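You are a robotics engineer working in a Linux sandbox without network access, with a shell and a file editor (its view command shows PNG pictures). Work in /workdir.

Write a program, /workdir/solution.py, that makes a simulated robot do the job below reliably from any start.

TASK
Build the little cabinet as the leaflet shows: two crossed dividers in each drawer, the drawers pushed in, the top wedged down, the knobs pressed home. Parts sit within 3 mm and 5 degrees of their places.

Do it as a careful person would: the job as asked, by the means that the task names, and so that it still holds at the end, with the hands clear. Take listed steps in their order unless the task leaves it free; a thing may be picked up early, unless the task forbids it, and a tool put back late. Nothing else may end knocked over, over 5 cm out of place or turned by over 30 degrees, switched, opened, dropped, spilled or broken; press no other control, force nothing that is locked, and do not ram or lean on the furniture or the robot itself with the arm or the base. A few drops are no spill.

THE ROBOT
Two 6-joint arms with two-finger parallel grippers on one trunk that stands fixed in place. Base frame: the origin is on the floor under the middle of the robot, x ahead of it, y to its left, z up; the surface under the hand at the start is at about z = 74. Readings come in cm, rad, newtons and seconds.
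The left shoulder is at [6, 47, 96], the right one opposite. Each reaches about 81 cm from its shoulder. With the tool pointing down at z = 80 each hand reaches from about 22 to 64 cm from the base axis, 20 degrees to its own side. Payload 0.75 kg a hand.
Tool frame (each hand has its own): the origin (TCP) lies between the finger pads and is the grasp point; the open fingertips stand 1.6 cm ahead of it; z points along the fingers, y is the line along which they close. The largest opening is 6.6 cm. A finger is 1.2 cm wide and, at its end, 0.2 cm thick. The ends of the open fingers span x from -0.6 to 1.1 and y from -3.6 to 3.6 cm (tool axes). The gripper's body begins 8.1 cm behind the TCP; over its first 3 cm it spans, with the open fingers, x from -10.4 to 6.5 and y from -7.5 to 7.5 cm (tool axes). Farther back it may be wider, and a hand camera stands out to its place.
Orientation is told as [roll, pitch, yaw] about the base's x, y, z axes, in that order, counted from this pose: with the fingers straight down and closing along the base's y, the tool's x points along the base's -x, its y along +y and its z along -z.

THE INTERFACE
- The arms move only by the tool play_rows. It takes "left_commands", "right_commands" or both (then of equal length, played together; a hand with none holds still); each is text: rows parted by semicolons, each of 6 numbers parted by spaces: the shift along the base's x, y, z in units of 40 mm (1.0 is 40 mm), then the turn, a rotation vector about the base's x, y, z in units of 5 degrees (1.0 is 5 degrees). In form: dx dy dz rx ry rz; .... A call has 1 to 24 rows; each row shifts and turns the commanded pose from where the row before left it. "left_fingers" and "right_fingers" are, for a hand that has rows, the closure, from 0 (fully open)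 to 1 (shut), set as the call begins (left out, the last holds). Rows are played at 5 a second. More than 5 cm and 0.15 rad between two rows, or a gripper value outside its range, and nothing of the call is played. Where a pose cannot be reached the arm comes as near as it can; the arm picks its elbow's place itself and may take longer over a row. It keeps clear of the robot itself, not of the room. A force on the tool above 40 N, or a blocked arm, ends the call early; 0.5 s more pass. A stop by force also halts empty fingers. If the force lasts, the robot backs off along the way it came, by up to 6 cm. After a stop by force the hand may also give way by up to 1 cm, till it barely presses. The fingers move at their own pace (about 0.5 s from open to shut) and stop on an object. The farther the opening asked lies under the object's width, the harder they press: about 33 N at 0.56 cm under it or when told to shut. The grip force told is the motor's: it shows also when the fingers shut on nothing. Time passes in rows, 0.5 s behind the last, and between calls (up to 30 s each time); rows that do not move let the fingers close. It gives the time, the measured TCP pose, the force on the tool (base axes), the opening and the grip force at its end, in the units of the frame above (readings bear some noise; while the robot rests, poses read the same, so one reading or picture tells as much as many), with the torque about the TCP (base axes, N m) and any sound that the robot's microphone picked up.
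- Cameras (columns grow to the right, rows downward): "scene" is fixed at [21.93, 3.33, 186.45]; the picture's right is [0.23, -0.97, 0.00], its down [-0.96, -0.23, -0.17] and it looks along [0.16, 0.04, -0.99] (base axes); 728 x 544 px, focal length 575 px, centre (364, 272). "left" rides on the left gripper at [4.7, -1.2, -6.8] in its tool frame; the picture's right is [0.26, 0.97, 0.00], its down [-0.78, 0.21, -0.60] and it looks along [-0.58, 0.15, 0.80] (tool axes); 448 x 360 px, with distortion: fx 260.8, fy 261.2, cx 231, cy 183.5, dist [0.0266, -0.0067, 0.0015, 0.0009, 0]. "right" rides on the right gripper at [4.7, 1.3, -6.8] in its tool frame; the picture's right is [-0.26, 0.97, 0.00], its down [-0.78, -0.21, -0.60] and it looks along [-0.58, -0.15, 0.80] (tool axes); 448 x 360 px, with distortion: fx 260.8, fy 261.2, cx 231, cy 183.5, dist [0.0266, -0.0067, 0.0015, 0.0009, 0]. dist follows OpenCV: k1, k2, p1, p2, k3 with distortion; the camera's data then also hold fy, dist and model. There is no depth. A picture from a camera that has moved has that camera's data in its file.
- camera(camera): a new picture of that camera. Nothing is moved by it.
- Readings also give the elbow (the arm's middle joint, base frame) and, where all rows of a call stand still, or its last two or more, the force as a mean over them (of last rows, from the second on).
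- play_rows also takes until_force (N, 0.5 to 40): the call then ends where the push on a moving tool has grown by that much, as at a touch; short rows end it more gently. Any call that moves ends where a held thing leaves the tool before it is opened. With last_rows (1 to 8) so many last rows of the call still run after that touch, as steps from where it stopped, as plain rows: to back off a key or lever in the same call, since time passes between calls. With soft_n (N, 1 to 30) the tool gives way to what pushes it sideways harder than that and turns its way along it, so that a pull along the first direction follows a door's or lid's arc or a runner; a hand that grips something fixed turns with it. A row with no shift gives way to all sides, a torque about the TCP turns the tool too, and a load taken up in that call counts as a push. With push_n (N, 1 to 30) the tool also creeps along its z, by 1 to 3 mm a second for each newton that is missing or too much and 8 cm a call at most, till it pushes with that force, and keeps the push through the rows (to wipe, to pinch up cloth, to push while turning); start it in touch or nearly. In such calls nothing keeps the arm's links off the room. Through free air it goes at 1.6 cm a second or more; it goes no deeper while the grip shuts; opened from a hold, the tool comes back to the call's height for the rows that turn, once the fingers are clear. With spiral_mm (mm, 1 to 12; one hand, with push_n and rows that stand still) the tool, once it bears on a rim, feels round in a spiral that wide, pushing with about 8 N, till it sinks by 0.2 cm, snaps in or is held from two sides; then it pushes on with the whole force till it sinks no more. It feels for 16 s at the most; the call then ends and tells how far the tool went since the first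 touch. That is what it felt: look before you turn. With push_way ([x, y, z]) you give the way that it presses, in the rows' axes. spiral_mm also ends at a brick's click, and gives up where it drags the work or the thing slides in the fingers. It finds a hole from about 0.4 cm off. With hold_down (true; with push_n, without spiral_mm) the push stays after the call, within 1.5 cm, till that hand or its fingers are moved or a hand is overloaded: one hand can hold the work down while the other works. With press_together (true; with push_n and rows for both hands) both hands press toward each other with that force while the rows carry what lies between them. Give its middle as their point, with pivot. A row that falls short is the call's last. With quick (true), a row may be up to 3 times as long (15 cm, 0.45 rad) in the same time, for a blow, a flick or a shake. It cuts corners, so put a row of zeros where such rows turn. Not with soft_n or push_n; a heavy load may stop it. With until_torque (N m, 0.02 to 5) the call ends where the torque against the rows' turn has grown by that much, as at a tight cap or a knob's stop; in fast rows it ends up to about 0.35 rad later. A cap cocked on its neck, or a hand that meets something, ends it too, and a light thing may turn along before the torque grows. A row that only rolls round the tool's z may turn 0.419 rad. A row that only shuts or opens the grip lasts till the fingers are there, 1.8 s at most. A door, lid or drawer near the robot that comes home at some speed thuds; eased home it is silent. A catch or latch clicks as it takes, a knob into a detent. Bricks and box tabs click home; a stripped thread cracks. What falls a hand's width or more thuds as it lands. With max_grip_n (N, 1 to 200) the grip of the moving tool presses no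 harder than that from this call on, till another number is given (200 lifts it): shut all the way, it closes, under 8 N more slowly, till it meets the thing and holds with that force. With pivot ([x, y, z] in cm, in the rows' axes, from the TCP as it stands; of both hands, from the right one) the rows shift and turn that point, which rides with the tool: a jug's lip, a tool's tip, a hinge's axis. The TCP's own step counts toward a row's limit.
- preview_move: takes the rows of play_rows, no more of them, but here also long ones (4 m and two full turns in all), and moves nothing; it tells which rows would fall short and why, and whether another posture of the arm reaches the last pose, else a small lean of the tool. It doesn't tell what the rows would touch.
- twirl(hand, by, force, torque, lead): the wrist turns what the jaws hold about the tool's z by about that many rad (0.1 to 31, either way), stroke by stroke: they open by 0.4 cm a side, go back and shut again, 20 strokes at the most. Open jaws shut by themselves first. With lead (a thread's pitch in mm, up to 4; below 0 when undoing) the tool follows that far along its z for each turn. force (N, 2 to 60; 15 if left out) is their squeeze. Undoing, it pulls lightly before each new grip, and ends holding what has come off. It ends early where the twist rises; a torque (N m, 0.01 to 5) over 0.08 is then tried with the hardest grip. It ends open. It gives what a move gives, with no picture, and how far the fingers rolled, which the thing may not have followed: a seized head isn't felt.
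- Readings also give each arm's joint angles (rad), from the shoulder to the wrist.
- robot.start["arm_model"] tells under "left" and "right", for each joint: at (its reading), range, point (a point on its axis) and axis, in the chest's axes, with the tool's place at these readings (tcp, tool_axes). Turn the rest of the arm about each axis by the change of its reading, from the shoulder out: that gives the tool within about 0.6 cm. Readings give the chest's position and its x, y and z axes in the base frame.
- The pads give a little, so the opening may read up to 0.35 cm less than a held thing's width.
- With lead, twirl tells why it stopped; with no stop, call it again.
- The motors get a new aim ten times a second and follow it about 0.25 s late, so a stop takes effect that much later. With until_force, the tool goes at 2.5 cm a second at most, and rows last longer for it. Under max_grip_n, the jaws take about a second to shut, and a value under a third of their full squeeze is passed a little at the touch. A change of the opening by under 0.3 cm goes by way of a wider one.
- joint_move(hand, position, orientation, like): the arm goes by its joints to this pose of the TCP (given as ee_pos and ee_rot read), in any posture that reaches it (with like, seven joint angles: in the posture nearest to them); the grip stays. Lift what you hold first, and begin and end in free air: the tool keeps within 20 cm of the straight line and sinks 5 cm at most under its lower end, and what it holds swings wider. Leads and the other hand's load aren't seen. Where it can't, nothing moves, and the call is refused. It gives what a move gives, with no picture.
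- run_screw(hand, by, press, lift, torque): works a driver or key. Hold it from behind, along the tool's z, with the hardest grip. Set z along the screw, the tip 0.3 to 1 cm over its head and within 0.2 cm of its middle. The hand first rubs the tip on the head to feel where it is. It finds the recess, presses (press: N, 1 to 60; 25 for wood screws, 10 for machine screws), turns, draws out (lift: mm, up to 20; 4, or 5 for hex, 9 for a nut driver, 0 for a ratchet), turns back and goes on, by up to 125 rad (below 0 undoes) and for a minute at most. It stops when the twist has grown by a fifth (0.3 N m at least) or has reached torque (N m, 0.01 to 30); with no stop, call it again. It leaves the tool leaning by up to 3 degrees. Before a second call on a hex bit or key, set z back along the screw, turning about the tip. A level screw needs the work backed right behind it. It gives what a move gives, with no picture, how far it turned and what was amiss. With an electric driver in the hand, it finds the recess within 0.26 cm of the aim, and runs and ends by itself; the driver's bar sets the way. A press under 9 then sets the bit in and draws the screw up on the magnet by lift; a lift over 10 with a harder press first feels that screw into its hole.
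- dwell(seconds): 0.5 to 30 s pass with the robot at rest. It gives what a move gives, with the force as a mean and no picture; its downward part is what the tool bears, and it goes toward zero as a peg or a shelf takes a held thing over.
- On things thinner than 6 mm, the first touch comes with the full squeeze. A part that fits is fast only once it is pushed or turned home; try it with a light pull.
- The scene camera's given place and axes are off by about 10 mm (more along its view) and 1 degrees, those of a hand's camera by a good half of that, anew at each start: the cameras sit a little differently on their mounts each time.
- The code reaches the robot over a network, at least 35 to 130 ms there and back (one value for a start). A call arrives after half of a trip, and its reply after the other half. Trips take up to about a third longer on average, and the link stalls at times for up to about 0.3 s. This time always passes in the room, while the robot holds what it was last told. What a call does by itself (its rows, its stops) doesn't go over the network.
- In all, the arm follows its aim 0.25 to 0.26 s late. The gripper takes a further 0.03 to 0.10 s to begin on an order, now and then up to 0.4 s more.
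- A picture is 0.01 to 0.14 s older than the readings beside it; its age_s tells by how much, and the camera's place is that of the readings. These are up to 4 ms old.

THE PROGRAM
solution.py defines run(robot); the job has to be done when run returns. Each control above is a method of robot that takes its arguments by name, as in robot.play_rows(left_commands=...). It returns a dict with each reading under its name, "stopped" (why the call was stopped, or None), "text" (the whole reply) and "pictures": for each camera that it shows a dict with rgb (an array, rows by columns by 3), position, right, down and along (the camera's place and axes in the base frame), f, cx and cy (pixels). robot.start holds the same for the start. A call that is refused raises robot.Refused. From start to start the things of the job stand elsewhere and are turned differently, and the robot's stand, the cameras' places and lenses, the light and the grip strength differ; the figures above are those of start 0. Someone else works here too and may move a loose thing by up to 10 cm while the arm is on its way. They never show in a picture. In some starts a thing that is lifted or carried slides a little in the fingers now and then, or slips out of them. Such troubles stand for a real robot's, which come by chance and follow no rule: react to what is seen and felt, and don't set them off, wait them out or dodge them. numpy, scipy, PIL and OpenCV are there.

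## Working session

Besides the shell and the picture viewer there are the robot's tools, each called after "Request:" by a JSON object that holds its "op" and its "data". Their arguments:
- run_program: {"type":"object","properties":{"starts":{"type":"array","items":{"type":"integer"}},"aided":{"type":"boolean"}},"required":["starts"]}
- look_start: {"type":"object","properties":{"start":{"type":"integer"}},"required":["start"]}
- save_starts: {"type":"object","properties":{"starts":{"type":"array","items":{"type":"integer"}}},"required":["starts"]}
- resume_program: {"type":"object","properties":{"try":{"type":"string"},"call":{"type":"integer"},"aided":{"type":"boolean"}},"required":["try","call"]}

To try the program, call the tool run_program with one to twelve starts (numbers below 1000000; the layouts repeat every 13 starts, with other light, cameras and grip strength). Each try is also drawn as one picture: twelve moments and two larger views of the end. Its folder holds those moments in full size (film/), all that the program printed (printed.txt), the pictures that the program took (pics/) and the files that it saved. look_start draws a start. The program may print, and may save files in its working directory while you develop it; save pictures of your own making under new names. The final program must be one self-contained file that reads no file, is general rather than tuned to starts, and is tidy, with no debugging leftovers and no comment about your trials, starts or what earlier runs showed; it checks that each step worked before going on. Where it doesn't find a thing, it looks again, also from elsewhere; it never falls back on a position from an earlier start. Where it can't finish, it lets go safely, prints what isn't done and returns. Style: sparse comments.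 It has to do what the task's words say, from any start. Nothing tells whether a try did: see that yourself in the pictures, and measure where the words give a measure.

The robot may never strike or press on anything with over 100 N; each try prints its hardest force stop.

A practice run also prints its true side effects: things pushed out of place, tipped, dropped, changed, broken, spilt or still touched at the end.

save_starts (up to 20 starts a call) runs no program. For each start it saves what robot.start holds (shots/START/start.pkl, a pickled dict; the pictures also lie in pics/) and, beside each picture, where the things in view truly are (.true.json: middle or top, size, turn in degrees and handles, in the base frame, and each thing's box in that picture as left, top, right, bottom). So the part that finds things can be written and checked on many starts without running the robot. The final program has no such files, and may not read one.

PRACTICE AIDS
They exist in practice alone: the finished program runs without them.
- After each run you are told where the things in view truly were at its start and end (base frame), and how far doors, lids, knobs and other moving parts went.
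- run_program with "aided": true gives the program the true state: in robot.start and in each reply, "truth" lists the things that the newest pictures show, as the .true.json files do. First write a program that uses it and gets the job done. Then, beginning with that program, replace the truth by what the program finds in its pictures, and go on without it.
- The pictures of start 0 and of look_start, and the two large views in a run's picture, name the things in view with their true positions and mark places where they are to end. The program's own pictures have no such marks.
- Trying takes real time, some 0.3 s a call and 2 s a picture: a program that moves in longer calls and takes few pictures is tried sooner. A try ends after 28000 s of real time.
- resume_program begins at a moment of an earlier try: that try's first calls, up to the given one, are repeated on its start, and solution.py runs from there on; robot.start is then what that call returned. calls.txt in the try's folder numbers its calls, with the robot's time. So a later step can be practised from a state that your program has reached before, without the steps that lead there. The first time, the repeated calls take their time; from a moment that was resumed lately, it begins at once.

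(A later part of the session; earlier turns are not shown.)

```bash
cd /workdir; cat src/m_job.py src/n_run.py x_dev.py
```

```text
BUILDING_ROOM = Shape([((-7, 8), (-10.1, 10.1), (-2.2, 17)), ((-18, 0), (-7.5, 7.5), (-0.6, 13))])
SURROUNDINGS = Shape(pieces=BUILDING_ROOM.pieces + [box_corners((-9, 24), (-17, 17), (-2.2, 3))])


def side_seat(foot, sign):
    return Seat(pose((0, sign * SIDE_Y, 0)), foot, TENON_DEPTH, box_corners((-3, 3), (0,), (-TENON_DEPTH,)))


def back_seat(foot):
    return Seat(pose((GROOVE_X, 0, 0)), foot, SIDE_HEIGHT, (7 * EY, -7 * EY), shorts=(0.0, 0.7, 1.4, 2.1, 2.8))


def divider_seat(drawer, shape):
    return Seat(flat(CROSSING_X, 0, DRAWER_FLOOR, QUARTER * (shape is SHORT_DIVIDER)), drawer, DRAWER_HEIGHT - DRAWER_FLOOR,
                (shape.low * EY, shape.high * EY))


def drawer_seat(foot, level):
    return Seat(pose((-0.55, 0, RUNNER_TOPS[level])), foot, 9.9, box_corners((DRAWER_HALF,), (-6.5, 6.5), (1.8,)), EX,
                (0, 0, 0.25 if level == 2 else 0.1), (0.0, 2.0, 3.0, 3.7, 4.3, 5.0))


def top_seat(foot):
    return Seat(pose((0, 0, SIDE_HEIGHT)), foot, TENON_TOP - SIDE_HEIGHT, (SIDE_Y * EY, -SIDE_Y * EY))


def wedge_seat(foot, sign):
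    return Seat(flat(0, sign * (SIDE_Y + 0.3), SIDE_HEIGHT + TOP_THICKNESS, -sign * QUARTER), foot, 2.6, [(2.3, 0, 0.4)], EX,
                (0, 0, 0.15), (0.0, 1.2))


def knob_seat(drawer):
    return Seat(pose((-DRAWER_HALF, 0, HOLE_HEIGHT)), drawer, PEG_LENGTH, [PEG_LENGTH * EX], EX, wobble=0.06, tight=True)


class Job(Press):
    """The leaflet's steps."""

    def begin(self):
        self.find_mounts()
        view = self.whole_table()
        self.find_large_parts(view)
        for thing in self.astray(self.find_large_parts(view), 0.5):
            raise Trouble(f"the {thing.name} is not to be seen")
        self.map_table(view)
        self.find_arm_errors()
        self.look(None)
        self.map_table(view)
        self.note_small_parts(self.views[0])

    def sites(self):
        """Poses of the foot at which the large things leave room to build, the likeliest first, each with a cost."""
        foot = self.the(FOOT)
        places = np.array(list(itertools.product(range(40, 53), range(-6, 17), range(-20, 21, 10))))
        poses = [flat(x, y, TABLE + FOOT_HEIGHT, yaw * DEG) for x, y, yaw in places]
        things = self.obstacles([foot])
        gaps = self.gaps_at(BUILDING_ROOM, poses, [thing for thing in things if thing.shape not in RESTS])
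        crowding = 3 * np.exp(-np.abs(gaps) / 0.8) + 2 * (self.gaps_at(BUILDING_ROOM, poses, things) < 0.3)
        odds = crowding + (((places - (45, 3, -5)) / (5, 10, 20)) ** 2).sum(1) + self.rng.uniform(size=len(places))
        return [(poses[k], crowding[k]) for k in np.argsort(odds) if gaps[k] > 0.3]

    def carcass(self, site):
        """The large parts in their order, each with its seat."""
        foot = self.the(FOOT)
        return [(foot, Seat(site)), *[(self.the(SIDES[sign]), side_seat(foot, sign)) for sign in (1, -1)],
                (self.the(BACK), back_seat(foot)),
                *[(drawer, drawer_seat(foot, level)) for level, drawer in enumerate(self.all_of(DRAWER))],
                (self.the(TOP), top_seat(foot))]

    def later_cost(self, site, thing):
        """What it would cost to mount a wedge or a knob from where it lies, once the large parts stand at a site."""
        seat = knob_seat(self.all_of(DRAWER)[1]) if thing.shape is KNOB else wedge_seat(self.the(FOOT), 1)
        with contextlib.ExitStack() as built:
            for large, place in self.carcass(site):
                built.enter_context(imagined((large, place.T, place.parent)))
            return self.cost_of(thing, self.placings(thing, seat))

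    def effort(self, site):
        """What the building would cost with the foot at a site."""
        foot, drawers = self.the(FOOT), self.all_of(DRAWER)
        knobs = [thing for thing in self.things + self.spots if thing.shape is KNOB] + [part(KNOB)] * 3
        steps = [*self.carcass(site), *[(part(WEDGE), wedge_seat(foot, sign)) for sign in (1, -1)],
                 (knobs[0], knob_seat(drawers[0])), (knobs[1], knob_seat(drawers[2]))]
        total = 0
        with contextlib.ExitStack() as built:
            for thing, seat in steps:
                placings = self.placings(thing, seat)
                plan = self.plan(thing, placings)
                cost = cheapest(placings.bounds, placings.surcharge)[1] + 3
                if plan is None and (cost == math.inf or thing.shape in (FOOT, *SIDES.values())):
                    return math.inf
                total += min(cost, plan.cost) if plan else cost
                built.enter_context(imagined((thing, seat.T, seat.parent)))
            press = self.plan_press(knobs[0], knob_seat(drawers[0]))
        return total + 2 * press.cost if press else math.inf

    def choose_site(self):
        rated = []
        for site, crowding in self.sites()[:80]:
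            with imagined(*[(thing, moved(thing.T, -50 * EZ), None) for thing in self.in_the_way(site, RESTS)]):
                cost = self.effort(site) + crowding
            if cost < math.inf:
                rated.append((cost, site))
            if len(rated) == 8:
                break
        if not rated:
            raise Trouble("there is no room to build")
        return min(rated, key=lambda entry: entry[0])[1]

    def in_the_way(self, site, shapes, room=BUILDING_ROOM):
        return [thing for thing in self.things + self.spots if thing.parent is None and thing.shape in shapes
                and self.gaps_at(thing.shape, [thing.T], [Frame(site, None, room)])[0] < 0.2]

    def clear(self, site):
        """Moves the small parts that lie in the way, or that no hand could take once the cabinet stands."""
        near = apply(site, (-14, 0, 0))[:2]
        for thing in self.in_the_way(site, RESTS, SURROUNDINGS):
            thing = self.identify(thing) if thing in self.spots else thing
            later = functools.partial(self.later_cost, site, thing)
            if thing and (thing in self.in_the_way(site, RESTS) or later() == math.inf):
                if not self.relocate(thing, near, later, [Frame(site, None, BUILDING_ROOM)]):
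                    self.relocate(thing, near, avoid=[Frame(site, None, SURROUNDINGS)])
        for thing in self.in_the_way(site, RESTS):
            raise Trouble(f"a {thing.name} is in the way")

    def urgent(self, thing, cost):
        """Whether a loose part lies where the work is done, or keeps the fingers from a fallen divider."""
        if thing.shape not in DIVIDERS:
            return thing in self.in_the_way(self.the(FOOT).T, [thing.shape])
        near = [other for other in self.all_of(*DIVIDERS if thing.parent else [DRAWER]) if other.parent is None]
        return self.gaps_at(thing.shape, [thing.T], near)[0] < 1.8 and (cost < math.inf or thing.parent is None)

    def part_for(self, shape, seat):
        """The part that is in the seat or in a hand; else the loose one that is easiest to bring there."""
        for thing in self.all_of(shape):
            if seat.has(thing) or self.holder(thing):
                return thing
        if shape in RESTS:
            self.find_small_part(shape)
        costs = {thing: self.cost_of(thing, self.placings(thing, seat)) for thing in self.all_of(shape)
                 if thing.parent is None or thing.parent.shape is DIVIDER_RACK}
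        return min(costs, key=lambda thing: (not self.urgent(thing, costs[thing]), costs[thing], -thing.place[0]))

    def set_foot(self):
        foot = self.the(FOOT)
        if not self.holder(foot):
            self.site = self.choose_site()
            self.clear(self.site)
            self.fetch(foot, Seat(self.site))
        self.lay_down(self.holder(foot), self.site)

    def set_side(self, sign):
        self.mount(self.the(SIDES[sign]), side_seat(self.the(FOOT), sign))

    def set_back(self):
        self.mount(self.the(BACK), back_seat(self.the(FOOT)))

    def set_divider(self, drawer, shape):
        seat = divider_seat(drawer, shape)
        divider = self.part_for(shape, seat)

        def effort():
            cost = max(self.cost_of(one, self.placings(one, divider_seat(drawer, one.shape))) for one in both)
            return cost if cost < 2 else math.inf
        both = [one for one in (divider, self.part_for(SHORT_DIVIDER, divider_seat(drawer, SHORT_DIVIDER)))
                if one.root.shape is DIVIDER_RACK and tilt_of(one.T) < 0.3]
        if divider in both and effort() == math.inf:
            self.relocate(drawer, drawer.place[:2], effort, [Frame(self.the(FOOT).T, None, BUILDING_ROOM)])
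        self.mount(divider, seat)

    def set_drawer(self, level):
        seat = drawer_seat(self.the(FOOT), level)
        drawer = self.part_for(DRAWER, seat)
        self.mount(drawer, seat)
        if norm(drawer.place - seat.place) > 0.2:
            knobs = [knob for knob in self.all_of(KNOB) if knob.parent is drawer]
            self.push(drawer, seat, apply(knobs[0].local, KNOB_HEAD) if knobs else vec(-DRAWER_HALF, 0, 2.95))

    def set_top(self):
        self.mount(self.the(TOP), top_seat(self.the(FOOT)))

    def set_wedge(self, sign):
        seat = wedge_seat(self.the(FOOT), sign)
        wedge = self.part_for(WEDGE, seat)
        self.mount(wedge, seat)
        if norm(wedge.place - seat.place) > 0.3:
            self.push(wedge, seat, vec(-2.3, 0, 0.65), 1.5)

    def set_knob(self, level):
        seat = knob_seat(sorted(self.all_of(DRAWER), key=lambda drawer: drawer.place[2])[level])
        knob = self.part_for(KNOB, seat)
        self.mount(knob, seat)
        if knob not in self.fast:
            self.press(knob, seat)

    def look_over(self):
        """Looks at all that is loose in the finished cabinet, and pushes home what has crept."""
        for level in range(3):
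            self.set_drawer(level)
        for sign in (1, -1):
            self.set_wedge(sign)

    def leave(self):
        """Puts down what the hands hold and takes them out of the way."""
        for arm in self.arms:
            for put in (self.put_back, self.put_aside):
                with contextlib.suppress(Trouble):
                    if arm.held and self.holds(arm):
                        put(arm)
            with contextlib.suppress(Trouble):
                self.park(arm)

    def steps(self):
        """What is to be done, in order: a name, the method and its arguments."""
        drawers, levels = sorted(self.all_of(DRAWER), key=lambda drawer: drawer.place[0]), ("bottom", "middle", "top")
        return ([("foot", self.set_foot)] + [(NAMES[SIDES[sign]], self.set_side, sign) for sign in (1, -1)]
                + [("back", self.set_back)]
                + [(f"{NAMES[shape]} {k + 1}", self.set_divider, drawer, shape)
                   for k, drawer in enumerate(drawers) for shape in (LONG_DIVIDER, SHORT_DIVIDER)]
                + [(f"{name} drawer", self.set_drawer, k) for k, name in enumerate(levels)] + [("top", self.set_top)]
                + [("left wedge", self.set_wedge, 1), ("right wedge", self.set_wedge, -1)]
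                + [(f"{name} knob", self.set_knob, k) for k, name in enumerate(levels)] + [("last check", self.look_over)])
def prepared(robot):
    """A job that knows where the parts are."""
    for tries_left in (2, 1, 0):
        job = Job(robot)
        try:
            job.begin()
            return job
        except Trouble:
            job.leave()
            if not tries_left:
                raise


def run(robot):
    try:
        job = prepared(robot)
    except Trouble as trouble:
        print(f"Nothing is built, because {trouble}.")
        return
    steps = job.steps()
    try:
        while steps:
            job.attempt(*steps[0][1:])
            del steps[0]
        print("The cabinet is built.")
    except Trouble as trouble:
        print(f"Not done, because {trouble}:", ", ".join(name for name, *_ in steps))
    job.leave()
import pickle, os, sys, time, traceback, io, json
np.set_printoptions(precision=2, suppress=True, linewidth=200)
_G = globals()
def _names():
    N = {}
    for k, v in list(_G.items()):
        if isinstance(v, Shape) or (isinstance(v, type) and v.__module__ == Shape.__module__): N.setdefault(id(v), k)
    for k in ('SIDES', 'FINGERS'):
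        for s in (1, -1): N[id(_G[k][s])] = f'{k}[{s}]'
    return N
def save_state(obj, f, robot=None):
    N = _names()
    class P(pickle.Pickler):
        def persistent_id(self, o):
            if o is robot and o is not None: return 'ROBOT'
            return N.get(id(o))
    with open(f, 'wb') as h: P(h, 4).dump(obj)
def load_state(f, robot=None):
    class U(pickle.Unpickler):
        def persistent_load(self, k): return robot if k == 'ROBOT' else eval(k, _G)
    j = U(open(f, 'rb')).load()
    for a in j.arms: a.__dict__.setdefault('trail', []); a.__dict__.setdefault('adrift', False); a.__dict__.setdefault('angles', None); a.__dict__.setdefault('force', np.zeros(3))
    F = j.all_of(FOOT)
    for t in j.things + j.spots + j.fixtures:
        t.__dict__.setdefault('home', None)
        if 'seat' not in t.__dict__:
            t.seat = None
            if t.parent in F and t.shape is DRAWER: t.seat = drawer_seat(F[0], int(round(t.local[2, 3] / 4.6)))
            elif t.parent in F and t.shape is WEDGE: t.seat = wedge_seat(F[0], int(np.sign(t.local[1, 3])))
            elif t.parent and t.root in F: t.seat = Seat(t.local, t.parent)
    for t in j.things:
        if t.seat: t.seat.__dict__.setdefault('wobble', 0.06 if t.seat.tight else 0.012); t.seat.__dict__.setdefault('drifts', [])
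    j.__dict__.setdefault('snaps', 0); j.__dict__.setdefault('lost', {}); j.__dict__.setdefault('fast', set())
    return j
def _vget(self):
    d = dict(self.__dict__); d.pop('image'); d['_maps'] = {}; return d
def _vset(self, d):
    self.__dict__.update(d)
    self.image = cv2.GaussianBlur(self.rgb.astype(np.float32), (0, 0), 0.7)
    self.image *= 110 / max(50.0, float(np.percentile(self.image, 65)))
View.__getstate__, View.__setstate__ = _vget, _vset
def overlay(v, things, sc=1.4, step=4):
    im = cv2.resize(np.ascontiguousarray(v.rgb[:, :, ::-1]), None, fx=sc, fy=sc, interpolation=cv2.INTER_CUBIC)
    o = Outline(v, things, things, (), step)
    for p in (o.pixels + 0.5) * sc - 0.5: cv2.circle(im, (int(p[0] * 16), int(p[1] * 16)), 9, (255, 0, 0), -1, cv2.LINE_AA, 4)
    return im[::-1, ::-1].copy() if v.size[0] < 500 else im
def log(*a):
    with open('log.txt', 'a') as f: print(*a, file=f)
def start_number():
    try: return int(os.getcwd().split('start')[-1].split('/')[0].split('_')[0])
    except Exception: return None
_why = ['']
def _tinit(self, text): _why[0] = text; Exception.__init__(self, text)
Trouble.__init__ = _tinit
_Fall = Fall
class Fall(_Fall):
    def __init__(self, views, shape, point, things, rng):
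        super().__init__(views, shape, point, things, rng); global LASTFALL; LASTFALL = (point, views); self.all = []
    def polished(self, T, level=False):
        r = super().polished(T, level); self.all.append(r); global DBG; DBG = sorted(self.all, key=lambda r: -r[0]); return r
class Dev(Job):
    n = 0; looked = 0; calls = 0; t = 0.0; last = {}
    def take(self, reply):
        self.calls += 1; self.t = reply['time']; self.last = {k: v for k, v in reply.items() if k not in ('pictures', 'arm_model')}
        txt = reply.get('text', '')
        if reply.get('stopped') or any(w in txt.lower() for w in ('sound', 'click', 'thud', 'heard')):
            log('   !!', self.calls - 1, reply.get('stopped'), [l[:120] for l in txt.splitlines() if not l.startswith(('left', 'right', 'chest', 'time', 'stop'))])
        return super().take(reply)
    def view(self, arm=None):
        self.calls += 1
        robot = self.robot; dev = self
        class Spy:
            def camera(s, camera):
                r = robot.camera(camera=camera); dev.truth = r.get('truth') or []; return r
        self.robot = Spy()
        try: return super().view(arm)
        finally: self.robot = robot
    truth = []
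    def true_of(self, x):
        key = x.name.split()[-1]; key = {'drawer': 'drawer box'}.get(key, key)
        c = [t for t in self.truth if t['name'].endswith(key) and norm(vec(*t['centre']) - middle_of(x)) < 3 and (x.shape not in (LONG_DIVIDER, SHORT_DIVIDER) or t['name'] == x.name)]
        return min(c, key=lambda t: norm(vec(*t['centre']) - middle_of(x))) if c else None
    def versus(self, x, ref):
        t, r = self.true_of(x), ref and self.true_of(ref)
        if not t: return ''
        off = vec(*t['centre']) - middle_of(x) - ((vec(*r['centre']) - middle_of(ref)) * (1, 1, 0) if r else 0)
        z = apply(x.T, x.shape.corners)[:, 2]
        return 'TRUE-bel mm %s%s z %s/%s tilt %s' % (np.round(10 * off @ x.T[:3, :3]).astype(int), '' if r else '*', t['foot_top_z'], np.round([z.min(), z.max()], 1), t.get('tilt'))
    def say(self, *a): log('%5.0f c%-4d' % (self.t, self.calls - 1), *a)
    def learn(self, views, near=False):
        self.n += 1; t = time.process_time(); self.looked = self.calls
        keep = getattr(self, 'views', None); self.views = views
        save_state(self, f'k{self.n:03d}.pkl', self.robot)
        before = {x: x.T for x in self.things}
        m = super().learn(views, near)
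        for k, v in enumerate(views):
            im = overlay(v, self.things); cv2.putText(im, f'{self.n} t={self.t:.0f}', (5, 18), 0, 0.5, (0, 255, 255), 1)
            cv2.imwrite(f'o{self.n:03d}{"abc"[k]}.jpg', im)
        who = ''.join('L' if v.frame is self.left.camera else 'R' if v.frame is self.right.camera else 'S' for v in views)
        self.say(f' look {self.n}{who} {time.process_time() - t:.1f}s', ' '.join('%s %.2f(%.1f)' % (x.name.replace(' ', '_')[:8], s, 10 * np.linalg.norm(
            apply(x.T, x.shape.corners) - apply(before[x], x.shape.corners), axis=1).max()) for x, s in m.items() if s < 0.5 or np.abs(x.T - before[x]).max() > 0.035))
        return m
    def force(self, arm): return np.array(self.last[arm.side + '_ft_force'])
    def lag(self, arm, seat):
        s, b = super().lag(arm, seat)
        if getattr(self, 'lastlag', None) != (self.calls, self.n): self.say('   lag %.2f/%.1f' % (s, seat.depth), 'beside', np.round(10 * b, 1), 'deg', np.round(rotvec((inv(seat.T) @ arm.held.T)[:3, :3]) / DEG, 1), 'F', self.force(arm), self.versus(arm.held, seat.parent) if self.looked == self.calls else '')
        self.lastlag = (self.calls, self.n)
        return s, b
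    def grasp(self, thing, plan):
        T = thing.T @ plan.like @ plan.grip.T
        self.say('GRASP', thing.name, plan.arm.side, 'cost %.2f lean %.0f short %.1f' % (plan.cost, math.acos(min(1, -T[2, 2])) / DEG, plan.short), 'tip', apply(plan.grip.T, FINGER_TIP), 'z', plan.grip.T[:3, 2], 'x', plan.grip.T[:3, 0])
        super().grasp(thing, plan)
        D = thing.local @ plan.grip.T @ pose(FINGER_TIP)
        self.say('  closed gap', plan.arm.gap, 'grip', self.last[plan.arm.side + '_gripper_force'], 'off mm', 10 * (D[:3, 3] - FINGER_TIP))
    def face(self, thing, way, plan, *a):
        T = thing.T @ plan.grip.T
        self.say('FACE', thing.name, plan.arm.side, 'cost %.2f' % plan.cost, 'tip', apply(plan.grip.T, FINGER_TIP), 'z', plan.grip.T[:3, 2], 'x', plan.grip.T[:3, 0], 'strength %.0f' % plan.arm.strength(plan.arm.joints(T), thing.T[:3, :3] @ way))
        super().face(thing, way, plan, *a)
    def lean(self, arm, seat, beside):
        p = super().lean(arm, seat, beside)
        if beside[1] > 0.8: self.front = p
        self.say('   lean', np.round(10 * beside, 1), 'sunk %.2f' % ((p - self.front) @ seat.way), 'F', self.force(arm)); self.lag(arm, seat)
        return p
    bearing = None
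    def bear(self, arm, thing, way, *a):
        self.bearing = apply(arm.tool.T, FINGER_TIP); self.say('BEAR', arm.side, 'strength %.1f' % arm.strength(arm.q, way))
        try: return super().bear(arm, thing, way, *a)
        finally: self.bearing = None
    def play(self, aims, gap=None):
        super().play(aims, gap); arm = next(iter(aims))
        if self.bearing is not None:
            self.say('   bear F', self.force(arm), 'moved', apply(arm.tool.T, FINGER_TIP) - self.bearing, 'other', self.force(self.other(arm)))
            if self.truth and self.spy:
                self.view(arm); self.say('      ', [(t['name'][-4:], t['centre']) for t in self.truth if t['name'] in ('drawer knob', 'cabinet foot', 'tusk wedge') and norm(vec(*t['centre'][:2]) - self.the(FOOT).place[:2]) < 12])
    spy = False
    def find_in_hand(self, arm):
        r = super().find_in_hand(arm)
        D = arm.held.local @ arm.plan.grip.T @ pose(FINGER_TIP)
        self.say('   in hand%s mm' % (' SLID' if r > 0.35 else ''), 10 * (D[:3, 3] - FINGER_TIP), 'deg', rotvec(D[:3, :3]) / DEG, 'gap', arm.gap, arm.held.name, self.versus(arm.held, None))
        return r
    def choose_site(self):
        t = time.process_time(); T = super().choose_site(); self.say('SITE', T[:2, 3], round(yaw_of(T) / DEG), '%.0fs' % (time.process_time() - t)); return T
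    def release(self, arm, *a):
        if not self.holds(arm): self.say('SLIPPED OUT', arm.held.name, arm.gap)
        super().release(arm, *a)
    drops = (); dropping = False
    def run_along(self, arm, path, gap=None):
        if not (self.dropping and arm.held and arm.held.name.split()[-1] in self.drops): return super().run_along(arm, path, gap)
        self.dropping = False; rng = np.random.default_rng(self.calls + 7 * (start_number() or 0))
        qs = [a + (b - a) * share for a, b in zip(path, path[1:]) for share in eased(2 + int(1.3 * rows_between(a, b)))]
        k = int(rng.uniform(0, self.late) * len(qs)); self.say('FORCED DROP', arm.held.name, k, len(qs))
        if k: self.follow(arm, qs[:k])
        self.follow(arm, (qs[k:] + qs[-1:] * 3)[:3], arm.gap + 1.0); self.rest(arm, 0, 2)
        raise Trouble('forced drop')
    late = 0.6
    def find_fallen(self, thing, point):
        t = time.process_time()
        try: r = super().find_fallen(thing, point)
        finally: self.dbg = (thing, *LASTFALL); save_state(self, f'f{self.n:03d}.pkl', self.robot); self.dbg = None
        self.say('FOUND FALLEN', 'in seat' if r else '', thing.name, middle_of(thing), 'up', thing.T[2, :3], 'from', point, '%.0fs' % (time.process_time() - t), self.versus(thing, None))
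        return r
    def make_handy(self, thing, placings):
        t = time.process_time(); self.say('HANDY', thing.name, middle_of(thing), thing.T[2, :3]); r = super().make_handy(thing, placings); self.say('HANDY done', r); return r
    def shove(self, thing):
        self.say('SHOVE', thing.name, middle_of(thing)); super().shove(thing)
    def recover(self, afresh):
        self.say('RECOVER', afresh, self.why, [a.gap for a in self.arms]); print('(%s)' % self.why, end=' ')
        self.nrec += 1
        if self.nrec > self.maxrec: raise RuntimeError('too many')
        super().recover(afresh)
    nrec = 0; maxrec = 12
    @property
    def why(self): return _why[0]
    def step(self, name, f, *a):
        t = self.t; self.say('=====', name); self.nrec = max(0, self.nrec - 2); self.dropping = True
        try:
            r = f(*a) if name == 'begin' else self.attempt(f, *a); print(name, '%.0f' % (self.t - t), end='; '); self.checkpoint(name); return True
        except Trouble as e:
            print(name, 'TROUBLE', e, end='; '); self.say('TROUBLE', e, [a.gap for a in self.arms]); return False
        except Exception:
            print(name, 'CRASH', traceback.format_exc()[-400:] if self.nrec <= self.maxrec else ''); log(traceback.format_exc()); return False
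    def checkpoint(self, name):
        save_state(self, f'cp_{self.calls - 1:04d}_{name.replace(" ", "_")}.pkl', self.robot)
    def snap(self, arm, tag):
        v = self.view(arm); self.views = [v]; save_state(self, f's_{tag}.pkl', self.robot)
        cv2.imwrite(f's_{tag}.jpg', overlay(v, self.things))
NAMES_SHORT = 'foot sideL sideR back div0l div0s div1l div1s div2l div2s drawer0 drawer1 drawer2 top wedge1 wedge-1 knob0 knob1 knob2 check'.split()
def dev_steps(j):
    if not hasattr(j, 'S'): j.S = [(f.__name__, a) for _, f, *a in j.steps()]
    return [(n, lambda f=f, a=a: getattr(j, f)(*a)) for n, (f, a) in zip(NAMES_SHORT, j.S)]
```

```bash
cd /workdir; cat src/f_find.py
```

```text
CELL = 0.25
FIELD_X, FIELD_Y = np.arange(8, 92, CELL), np.arange(-68, 72, CELL)
FIELD = np.stack(np.meshgrid(FIELD_X, FIELD_Y, indexing="ij"), -1)
RIM = 44


def from_above(view, z):
    """The picture redrawn on the field's grid at one height, and where it has anything to show."""
    local = apply(inv(view.frame.T), np.dstack([FIELD, np.full(FIELD.shape[:2], z)]))
    pixels = view.lens(local).astype(np.float32)
    shown = (local[..., 2] > 1) & np.all((pixels > 2) & (pixels < view.size - 3), -1)
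    return cv2.remap(view.image, pixels[..., 0], pixels[..., 1], cv2.INTER_LINEAR,
                     borderMode=cv2.BORDER_REPLICATE), shown


def cells_of(points):
    return (np.asarray(points)[..., :2] - FIELD[0, 0]) / CELL


def paint(mask, points):
    hull = cv2.convexHull(np.round(cells_of(points)[:, ::-1].clip(-2000, 2000)).astype(np.int32))
    cv2.fillConvexPoly(mask, hull, 1)


def covered(view, things, z):
    """The cells at one height that the things hide from the view."""
    mask, eye = np.zeros(FIELD.shape[:2], np.uint8), view.frame.place
    for thing in things:
        for piece in thing.shape.pieces:
            rays = apply(thing.T, piece) - eye
            paint(mask, eye + rays * ((z - eye[2]) / np.minimum(rays[:, 2], -0.5))[:, None])
    return mask


def disc(radius):
    size = 2 * round(radius / CELL) + 1
    return cv2.getStructuringElement(cv2.MORPH_ELLIPSE, (size, size))


def peaks(score, count, apart):
    score = score.astype(np.float32)
    for _ in range(count):
        i, j = np.unravel_index(score.argmax(), score.shape)
        yield i, j, float(score[i, j])
        cv2.circle(score, (int(j), int(i)), int(apart), -1e9, -1)


def spaced(ends, count):
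    """Points spaced evenly along edges, with the direction and the index of the edge at each."""
    lengths = np.linalg.norm(ends[:, 1] - ends[:, 0], axis=1)
    marks = (np.arange(count) + 0.5) * lengths.sum() / count
    which = np.searchsorted(np.cumsum(lengths), marks)
    ways = (ends[:, 1] - ends[:, 0])[which] / lengths[which, None]
    return ends[which, 1] - ways * (np.cumsum(lengths)[which] - marks)[:, None], ways, which


def level_edges(members):
    """Samples of the upper, level edges of an assembly, and their directions, by height."""
    points, ways, _ = spaced(np.concatenate([apply(m.T, m.shape.ends[m.shape.convex & np.any(
        m.shape.normals @ m.T[2, :3] > 0.9, 1)]) for m in members]), 90)
    levels = np.round(points[:, 2] * 2)
    return {points[levels == z, 2].mean(): (points[levels == z, :2], ways[levels == z, :2])
            for z in np.unique(levels) if np.sum(levels == z) > 5}


def flat_places(view, members, yaws, count, known=()):
    """Shifts and turns on the table under which an assembly, posed about the origin, matches the picture best."""
    rows, columns = (n - 2 * RIM for n in FIELD.shape[:2])
    sums = np.zeros((len(yaws), (rows + 1) // 2, (columns + 1) // 2), np.uint16)
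    for level, (points, ways) in level_edges(members).items():
        maps = widened(edge_maps(from_above(view, level)[0]), 2)
        maps[:, cv2.dilate(covered(view, list(known) + view.blockers, level), disc(0.5)) > 0] = 60
        for total, yaw in zip(sums, yaws):
            R = rot(EZ * yaw)[:2, :2]
            cells = np.round(points @ R.T / CELL).astype(int).clip(-RIM, RIM) + RIM
            for (i, j), k in zip(cells, direction_index(*(ways @ R.T).T)):
                total += maps[k, i:i + rows:2, j:j + columns:2]
    return [flat(*FIELD[RIM + 2 * i, RIM + 2 * j], 0, yaws[sums[:, i, j].argmax()])
            for i, j, _ in peaks(sums.max(0), count, 5)]


def height_map(things):
    heights = np.full(FIELD.shape[:2], TABLE)
    for thing in things:
        for piece in thing.shape.pieces:
            mask, corners = np.zeros(heights.shape, np.uint8), apply(thing.T, piece)
            paint(mask, corners)
            heights = np.maximum(heights, mask * corners[:, 2].max())
    return cv2.erode(heights, np.ones((3, 3)))


def silhouette(view, things):
    mask, back = np.zeros(view.image.shape[:2], np.uint8), inv(view.frame.T)
    for piece in (apply(back @ thing.T, piece) for thing in things for piece in thing.shape.pieces):
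        ahead = piece[:, 2] > 1
        cuts = [a + (b - a) * (1 - a[2]) / (b[2] - a[2]) for a in piece[ahead] for b in piece[~ahead]]
        if ahead.any():
            pixels = view.lens(np.array([*piece[ahead], *cuts]))
            cv2.fillConvexPoly(mask, cv2.convexHull(pixels.clip(-9000, 9000).astype(np.int32)), 1)
    return mask > 0


def unexplained(view, things):
    """The view's edge maps, with the edges of the things and of what blocks the view played down."""
    maps, known = np.array(edge_maps(view.image)), Outline(view, things, things, step=1.5)
    maps[:, cv2.dilate(silhouette(view, view.blockers).astype(np.uint8), np.ones((7, 7))) > 0] = 50
    for (u, v), k in zip(known.pixels.astype(int), direction_index(known.along[:, 1], known.along[:, 0])):
        own = np.arange(k - 1, k + 2) % DIRECTIONS, slice(v - 2, v + 4), slice(u - 2, u + 4)
        maps[own] = np.minimum(maps[own], 80)
    return maps


def woodiness(view, things):
    """Up to 1, how like the upper face of a large part each pixel is; 0 where a known one or the robot stands."""
    red, known = view.image[..., 0], silhouette(view, [thing for thing in things if thing.shape in LIGHT_PARTS])
    return np.clip(10 * red / np.percentile(red[known], 75) - 8, -0.5, 1) * ~(known | silhouette(view, view.blockers))


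def projected(view, points, turns, places):
    """The pixels of a shape's points at each of many poses, also rounded, and which of them are in the picture."""
    back = inv(view.frame.T)
    pixels = view.lens(points @ (back[:3, :3] @ turns).transpose(0, 2, 1) + apply(back, places)[:, None])
    u, v = np.moveaxis((pixels + 0.5).clip(0, view.size - 1).astype(int), -1, 0)
    return pixels, u, v, np.all((pixels > 0) & (pixels < view.size), 2)


class Fall:
    """Finds how a shape has come to rest among the things about a point, from a scene view and further ones.
    Many poses at once are given as turns and places; their merit counts in cm of matching edges."""

    def __init__(self, views, shape, point, things, rng):
        self.views, self.shape, self.point, self.rng = views, shape, point, rng
        self.things = [Frame(thing.T, None, SLOTTED.get(thing.shape, thing.shape)) for thing in things]
        self.heights, self.wood = height_map(self.things), woodiness(views[0], self.things)
        self.edges = [unexplained(view, self.things) for view in views]
        self.scales = [view.focal[0] / norm(point - view.frame.place) for view in views]

    def hovering(self, turns, places):
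        skin = self.shape.skin(0.25 * self.shape.radius) @ turns.transpose(0, 2, 1) + places[:, None]
        i, j = np.moveaxis(np.round(cells_of(skin)).astype(int).clip(0, np.array(self.heights.shape) - 1), -1, 0)
        return (skin[..., 2] - self.heights[i, j]).min(1)

    def landings(self, count=15000):
        shape, rng = self.shape, self.rng
        odds = np.repeat((shape.high - shape.low) ** -0.5, 2)
        faces = Rotation.from_rotvec(math.pi / 2 * np.array([EY, -EY, EX, -EX, 0 * EX, 2 * EX]))
        tilts = rng.normal(0, 0.5, (count, 3)) * (rng.uniform(size=(count, 3)) < (0.4, 0.4, 0))
        turns = (Rotation.from_rotvec(np.outer(rng.uniform(0, 2 * math.pi, count), EZ)) * Rotation.from_rotvec(tilts)
                 * faces[rng.choice(6, count, p=odds / odds.sum())]).as_matrix()
        places = self.point + rng.standard_t(2, (count, 3)).clip(-8, 8) * (2 + 0.3 * shape.radius) - turns @ shape.middle
        return turns, places - np.outer(self.hovering(turns, places), EZ)

    def body_merit(self, turns, places):
        """For covering wood in the scene view, for resting on something and for being near the point."""
        view, shape = self.views[0], self.shape
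        eyes, size = np.einsum("nji,nj->ni", turns, view.frame.place - places), shape.high - shape.low
        _, u, v, _ = projected(view, shape.middle + 0.8 * (shape.skin(0.4 * shape.radius) - shape.middle), turns, places)
        area = np.abs(eyes) @ (size.prod() / size) / np.linalg.norm(eyes, axis=1)
        return (2 * area * self.wood[v, u].mean(1) / shape.radius
                - 1.5 * shape.radius * np.abs(self.hovering(turns, places)).clip(0.2, 2)
                - 0.4 * np.linalg.norm(places + turns @ shape.middle - self.point, axis=1))

    def edge_merit(self, view, maps, turns, places):
        shape, ends = self.shape, self.shape.ends[self.shape.convex]
        points, ways, which = spaced(ends, 48)
        normals, eyes = shape.normals[shape.convex][which], np.einsum("nji,nj->ni", turns, view.frame.place - places)
        facing = np.einsum("mkj,nj->nmk", normals, eyes) > np.einsum("mkj,mj->mk", normals, points)
        pixels, u, v, shown = projected(view, points, turns, places)
        along = projected(view, points + 0.1 * ways, turns, places)[0] - pixels
        lengths = np.linalg.norm(along, axis=2) * np.linalg.norm(np.diff(ends, axis=1), axis=2).sum() / 4.8
        hits = maps[direction_index(along[..., 1], along[..., 0]), v, u] / 175 - 0.45
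        return np.sum(shown * (facing[..., 0] != facing[..., 1]) * lengths * hits, 1)

    def guesses(self):
        """Poses, drawn at random and bred, at which the shape's outline roughly matches."""
        shape, flocks = self.shape, (self.landings() for _ in range(12))
        for blur, keep in ((0.5, 500), (0.4, 400), (0.3, 300), (0.2, 200)):
            maps = [widened(own, max(1, round(blur * scale))) for own, scale in zip(self.edges, self.scales)]
            merits, turns, places = map(np.concatenate, zip(*[(self.body_merit(*flock) + sum(
                self.edge_merit(view, own, *flock) / scale for view, own, scale in zip(self.views, maps, self.scales)), *flock)
                for flock in flocks]))
            order, leaders = np.argsort(-merits)[:8000], []
            corners = box_corners(*zip(shape.low, shape.high)) @ turns[order].transpose(0, 2, 1) + places[order, None]
            while len(order) and len(leaders) < keep:
                leaders.append(order[0])
                apart = np.abs(corners - corners[0]).max((1, 2)) > 1.2
                order, corners = order[apart], corners[apart]
            parents = np.repeat(leaders, 40)
            spin, shift = self.rng.normal(0, blur, (2, len(parents), 3)) * (self.rng.uniform(size=(2, len(parents), 3)) < 0.5)
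            children = Rotation.from_rotvec(spin / (0.4 * shape.radius)).as_matrix() @ turns[parents]
            flocks = [(turns[leaders], places[leaders]),
                      (children, places[parents] + shift + (turns[parents] - children) @ shape.middle)]
        return [pose(places[k], turns[k]) for k in leaders]

    def polished(self, T, level=False):
        """The merit of the best match near a pose, with each edge in the pictures counted once, and that match."""
        thing, prior = Frame(T, None, self.shape), lying(T, 0.4, 0.15, 0.1) if level else spread(0.4, 0.15)
        fit = Fit(self.views, [thing], self.things + [thing], [thing], prior, 5).refine((5, 3, 2))
        merit = self.body_merit(thing.T[None, :3, :3], thing.place[None])[0]
        for view, maps, scale in zip(self.views, self.edges, self.scales):
            outline = Outline(view, [thing], fit.things, step=2)
            u, v = np.round(outline.pixels).astype(int).T[:, None] + np.mgrid[-1:2, -1:2].reshape(2, 9, 1)
            cells = np.unique(np.ravel_multi_index((direction_index(*outline.along.T[::-1]), v, u), maps.shape))
            merit += np.sum(maps.flat[cells] / 175 - 0.35) / (3 * scale)
        return merit + self.shape.radius * (3 * fit.overall() + 0.3 * level), fit.overall(), thing.T

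    def settled(self, T):
        level = levelled(T)
        level[:3, 3] += apply(T, self.shape.middle) - apply(level, self.shape.middle)
        return moved(level, -EZ * self.hovering(level[None, :3, :3], level[None, :3, 3]))

    def best(self, hints):
        """The share of edges that match at the likeliest pose, and that pose."""
        results = [self.polished(T) for T in self.guesses()] + [self.polished(T, True) for T in hints]
        middle = self.shape.middle
        flips = [moved(np.eye(4), turn=math.pi * axis, about=middle) for axis in (EX, EY, EZ, 0 * EZ, 0 * EZ)]
        for count in (12, 6, 4, 3):
            results.sort(key=lambda result: -result[0])
            results += [self.polished(self.settled(T), True) for _, _, T in results[:count]]
            results += [self.polished(moved(T @ flip, *self.rng.normal(0, 0.02 * count, (2, 3)) * [[1], [0.6]], apply(T, middle)))
                        for _, _, T in results[:count] for flip in flips]
        return max(results, key=lambda result: result[0])[1:]


def unlike_table(image, free):
    """How much redder each cell is than the table, and how bright it is beside the table round it."""
    red, green = image[..., 0], image[..., 1]
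    hue = cv2.GaussianBlur((red - green) / (red + green + 8), (0, 0), 0.6)
    middle = free & (np.abs(FIELD[..., 0] - 52) < 22) & (np.abs(FIELD[..., 1] - 5) < 48)
    off = hue - np.percentile(hue[middle if middle.sum() > 500 else free], 35)
    table = (free & (off < 0.03)).astype(np.float32)
    around = cv2.blur(green * table, (41, 41)) + 0.01 * np.median(green[table > 0])
    return off, green * (cv2.blur(table, (41, 41)) + 0.01) / around


def largest(mask):
    count, labels, stats, _ = cv2.connectedComponentsWithStats(mask.astype(np.uint8))
    return labels == (1 + stats[1:, cv2.CC_STAT_AREA].argmax() if count > 1 else 1)


def table_and_leaflet(view, things):
    """The cells of the table that things can lie on, and a prism round the leaflet."""
    image, shown = from_above(view, TABLE)
    taken = cv2.dilate(covered(view, things, TABLE), disc(1)) > 0
    free = shown & ~taken & (cv2.dilate(covered(view, view.blockers, TABLE), disc(3)) == 0)
    off, _ = unlike_table(image, free)
    plain = cv2.morphologyEx((free & (off < 0.035)).astype(np.uint8), cv2.MORPH_OPEN, disc(0.75))
    table, leaflet = np.zeros_like(plain), np.zeros_like(plain)
    paint(table, FIELD[largest(cv2.morphologyEx(plain | taken, cv2.MORPH_CLOSE, disc(1.5)))])
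    other = table & free & (plain == 0) & (FIELD[..., 0] > 58)
    outline = FIELD[largest(cv2.morphologyEx(other, cv2.MORPH_OPEN, disc(2.5)))]
    if len(outline) < 1500:
        return table > 0, None
    corners = cv2.approxPolyDP(cv2.convexHull(outline.astype(np.float32)), 1.2, True)[:, 0]
    paint(leaflet, corners)
    return (table > 0) & (cv2.dilate(leaflet, disc(1.5)) == 0), Shape(
        pieces=[[(x + 0.25 * rise, y, TABLE + rise) for x, y in corners for rise in (0, 30)]])


def dark_spots(view, things, table):
    """Small dark parts on the table, the plainest first: the place of each, and its yaw if it is long."""
    level, half = TABLE + 1.3, 14
    image, shown = from_above(view, level)
    hidden = cv2.morphologyEx(cv2.dilate(covered(view, things, level), disc(0.25)), cv2.MORPH_CLOSE, disc(1))
    hidden |= cv2.dilate(covered(view, view.blockers, level), disc(2))
    free = shown & (cv2.erode(table.astype(np.uint8), disc(1)) > 0) & (hidden == 0)
    if free.sum() < 500:
        return []
    off, light = unlike_table(image, free)
    dark = np.pad(np.clip((off - 0.02) / 0.04, 0, 1) * np.clip((0.8 - light) / 0.2, 0, 1) * free, 3 * half)
    grid = np.mgrid[-half:half + 1, -half:half + 1] * CELL
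    yaws, edges = [None], [np.hypot(*grid) - 1.05]
    for yaw in np.arange(12) * math.pi / 12:
        along, across = np.tensordot(rot(EZ * yaw)[:2, :2].T, grid, 1)
        yaws.append(yaw), edges.append(np.maximum(np.abs(along) - 2.2, np.abs(across) - 0.6))
    kernels = [((e < 0) / np.sum(e < 0) - 0.7 * (np.abs(e - 0.9) < 0.35) / np.sum(np.abs(e - 0.9) < 0.35))
               .astype(np.float32) for e in edges]
    dark, spots = dark.astype(np.float32), []
    for i, j, _ in peaks(cv2.blur(dark, (5, 5)), 16, 6):
        window = dark[max(i - 2 * half, 0):i + 2 * half + 1, max(j - 2 * half, 0):j + 2 * half + 1]
        scores = np.array([cv2.matchTemplate(window, kernel, cv2.TM_CCORR) for kernel in kernels])
        k, di, dj = np.unravel_index(scores.argmax(), scores.shape)
        if scores.max() > 0.3:
            window[di:di + 2 * half + 1, dj:dj + 2 * half + 1] *= edges[k] > 0.45
            spots.append((scores.max(), FIELD[0, 0] + CELL * vec(i + di - 4 * half, j + dj - 4 * half), yaws[k]))
    return [(place, yaw) for _, place, yaw in sorted(spots, key=lambda spot: -spot[0])]
```

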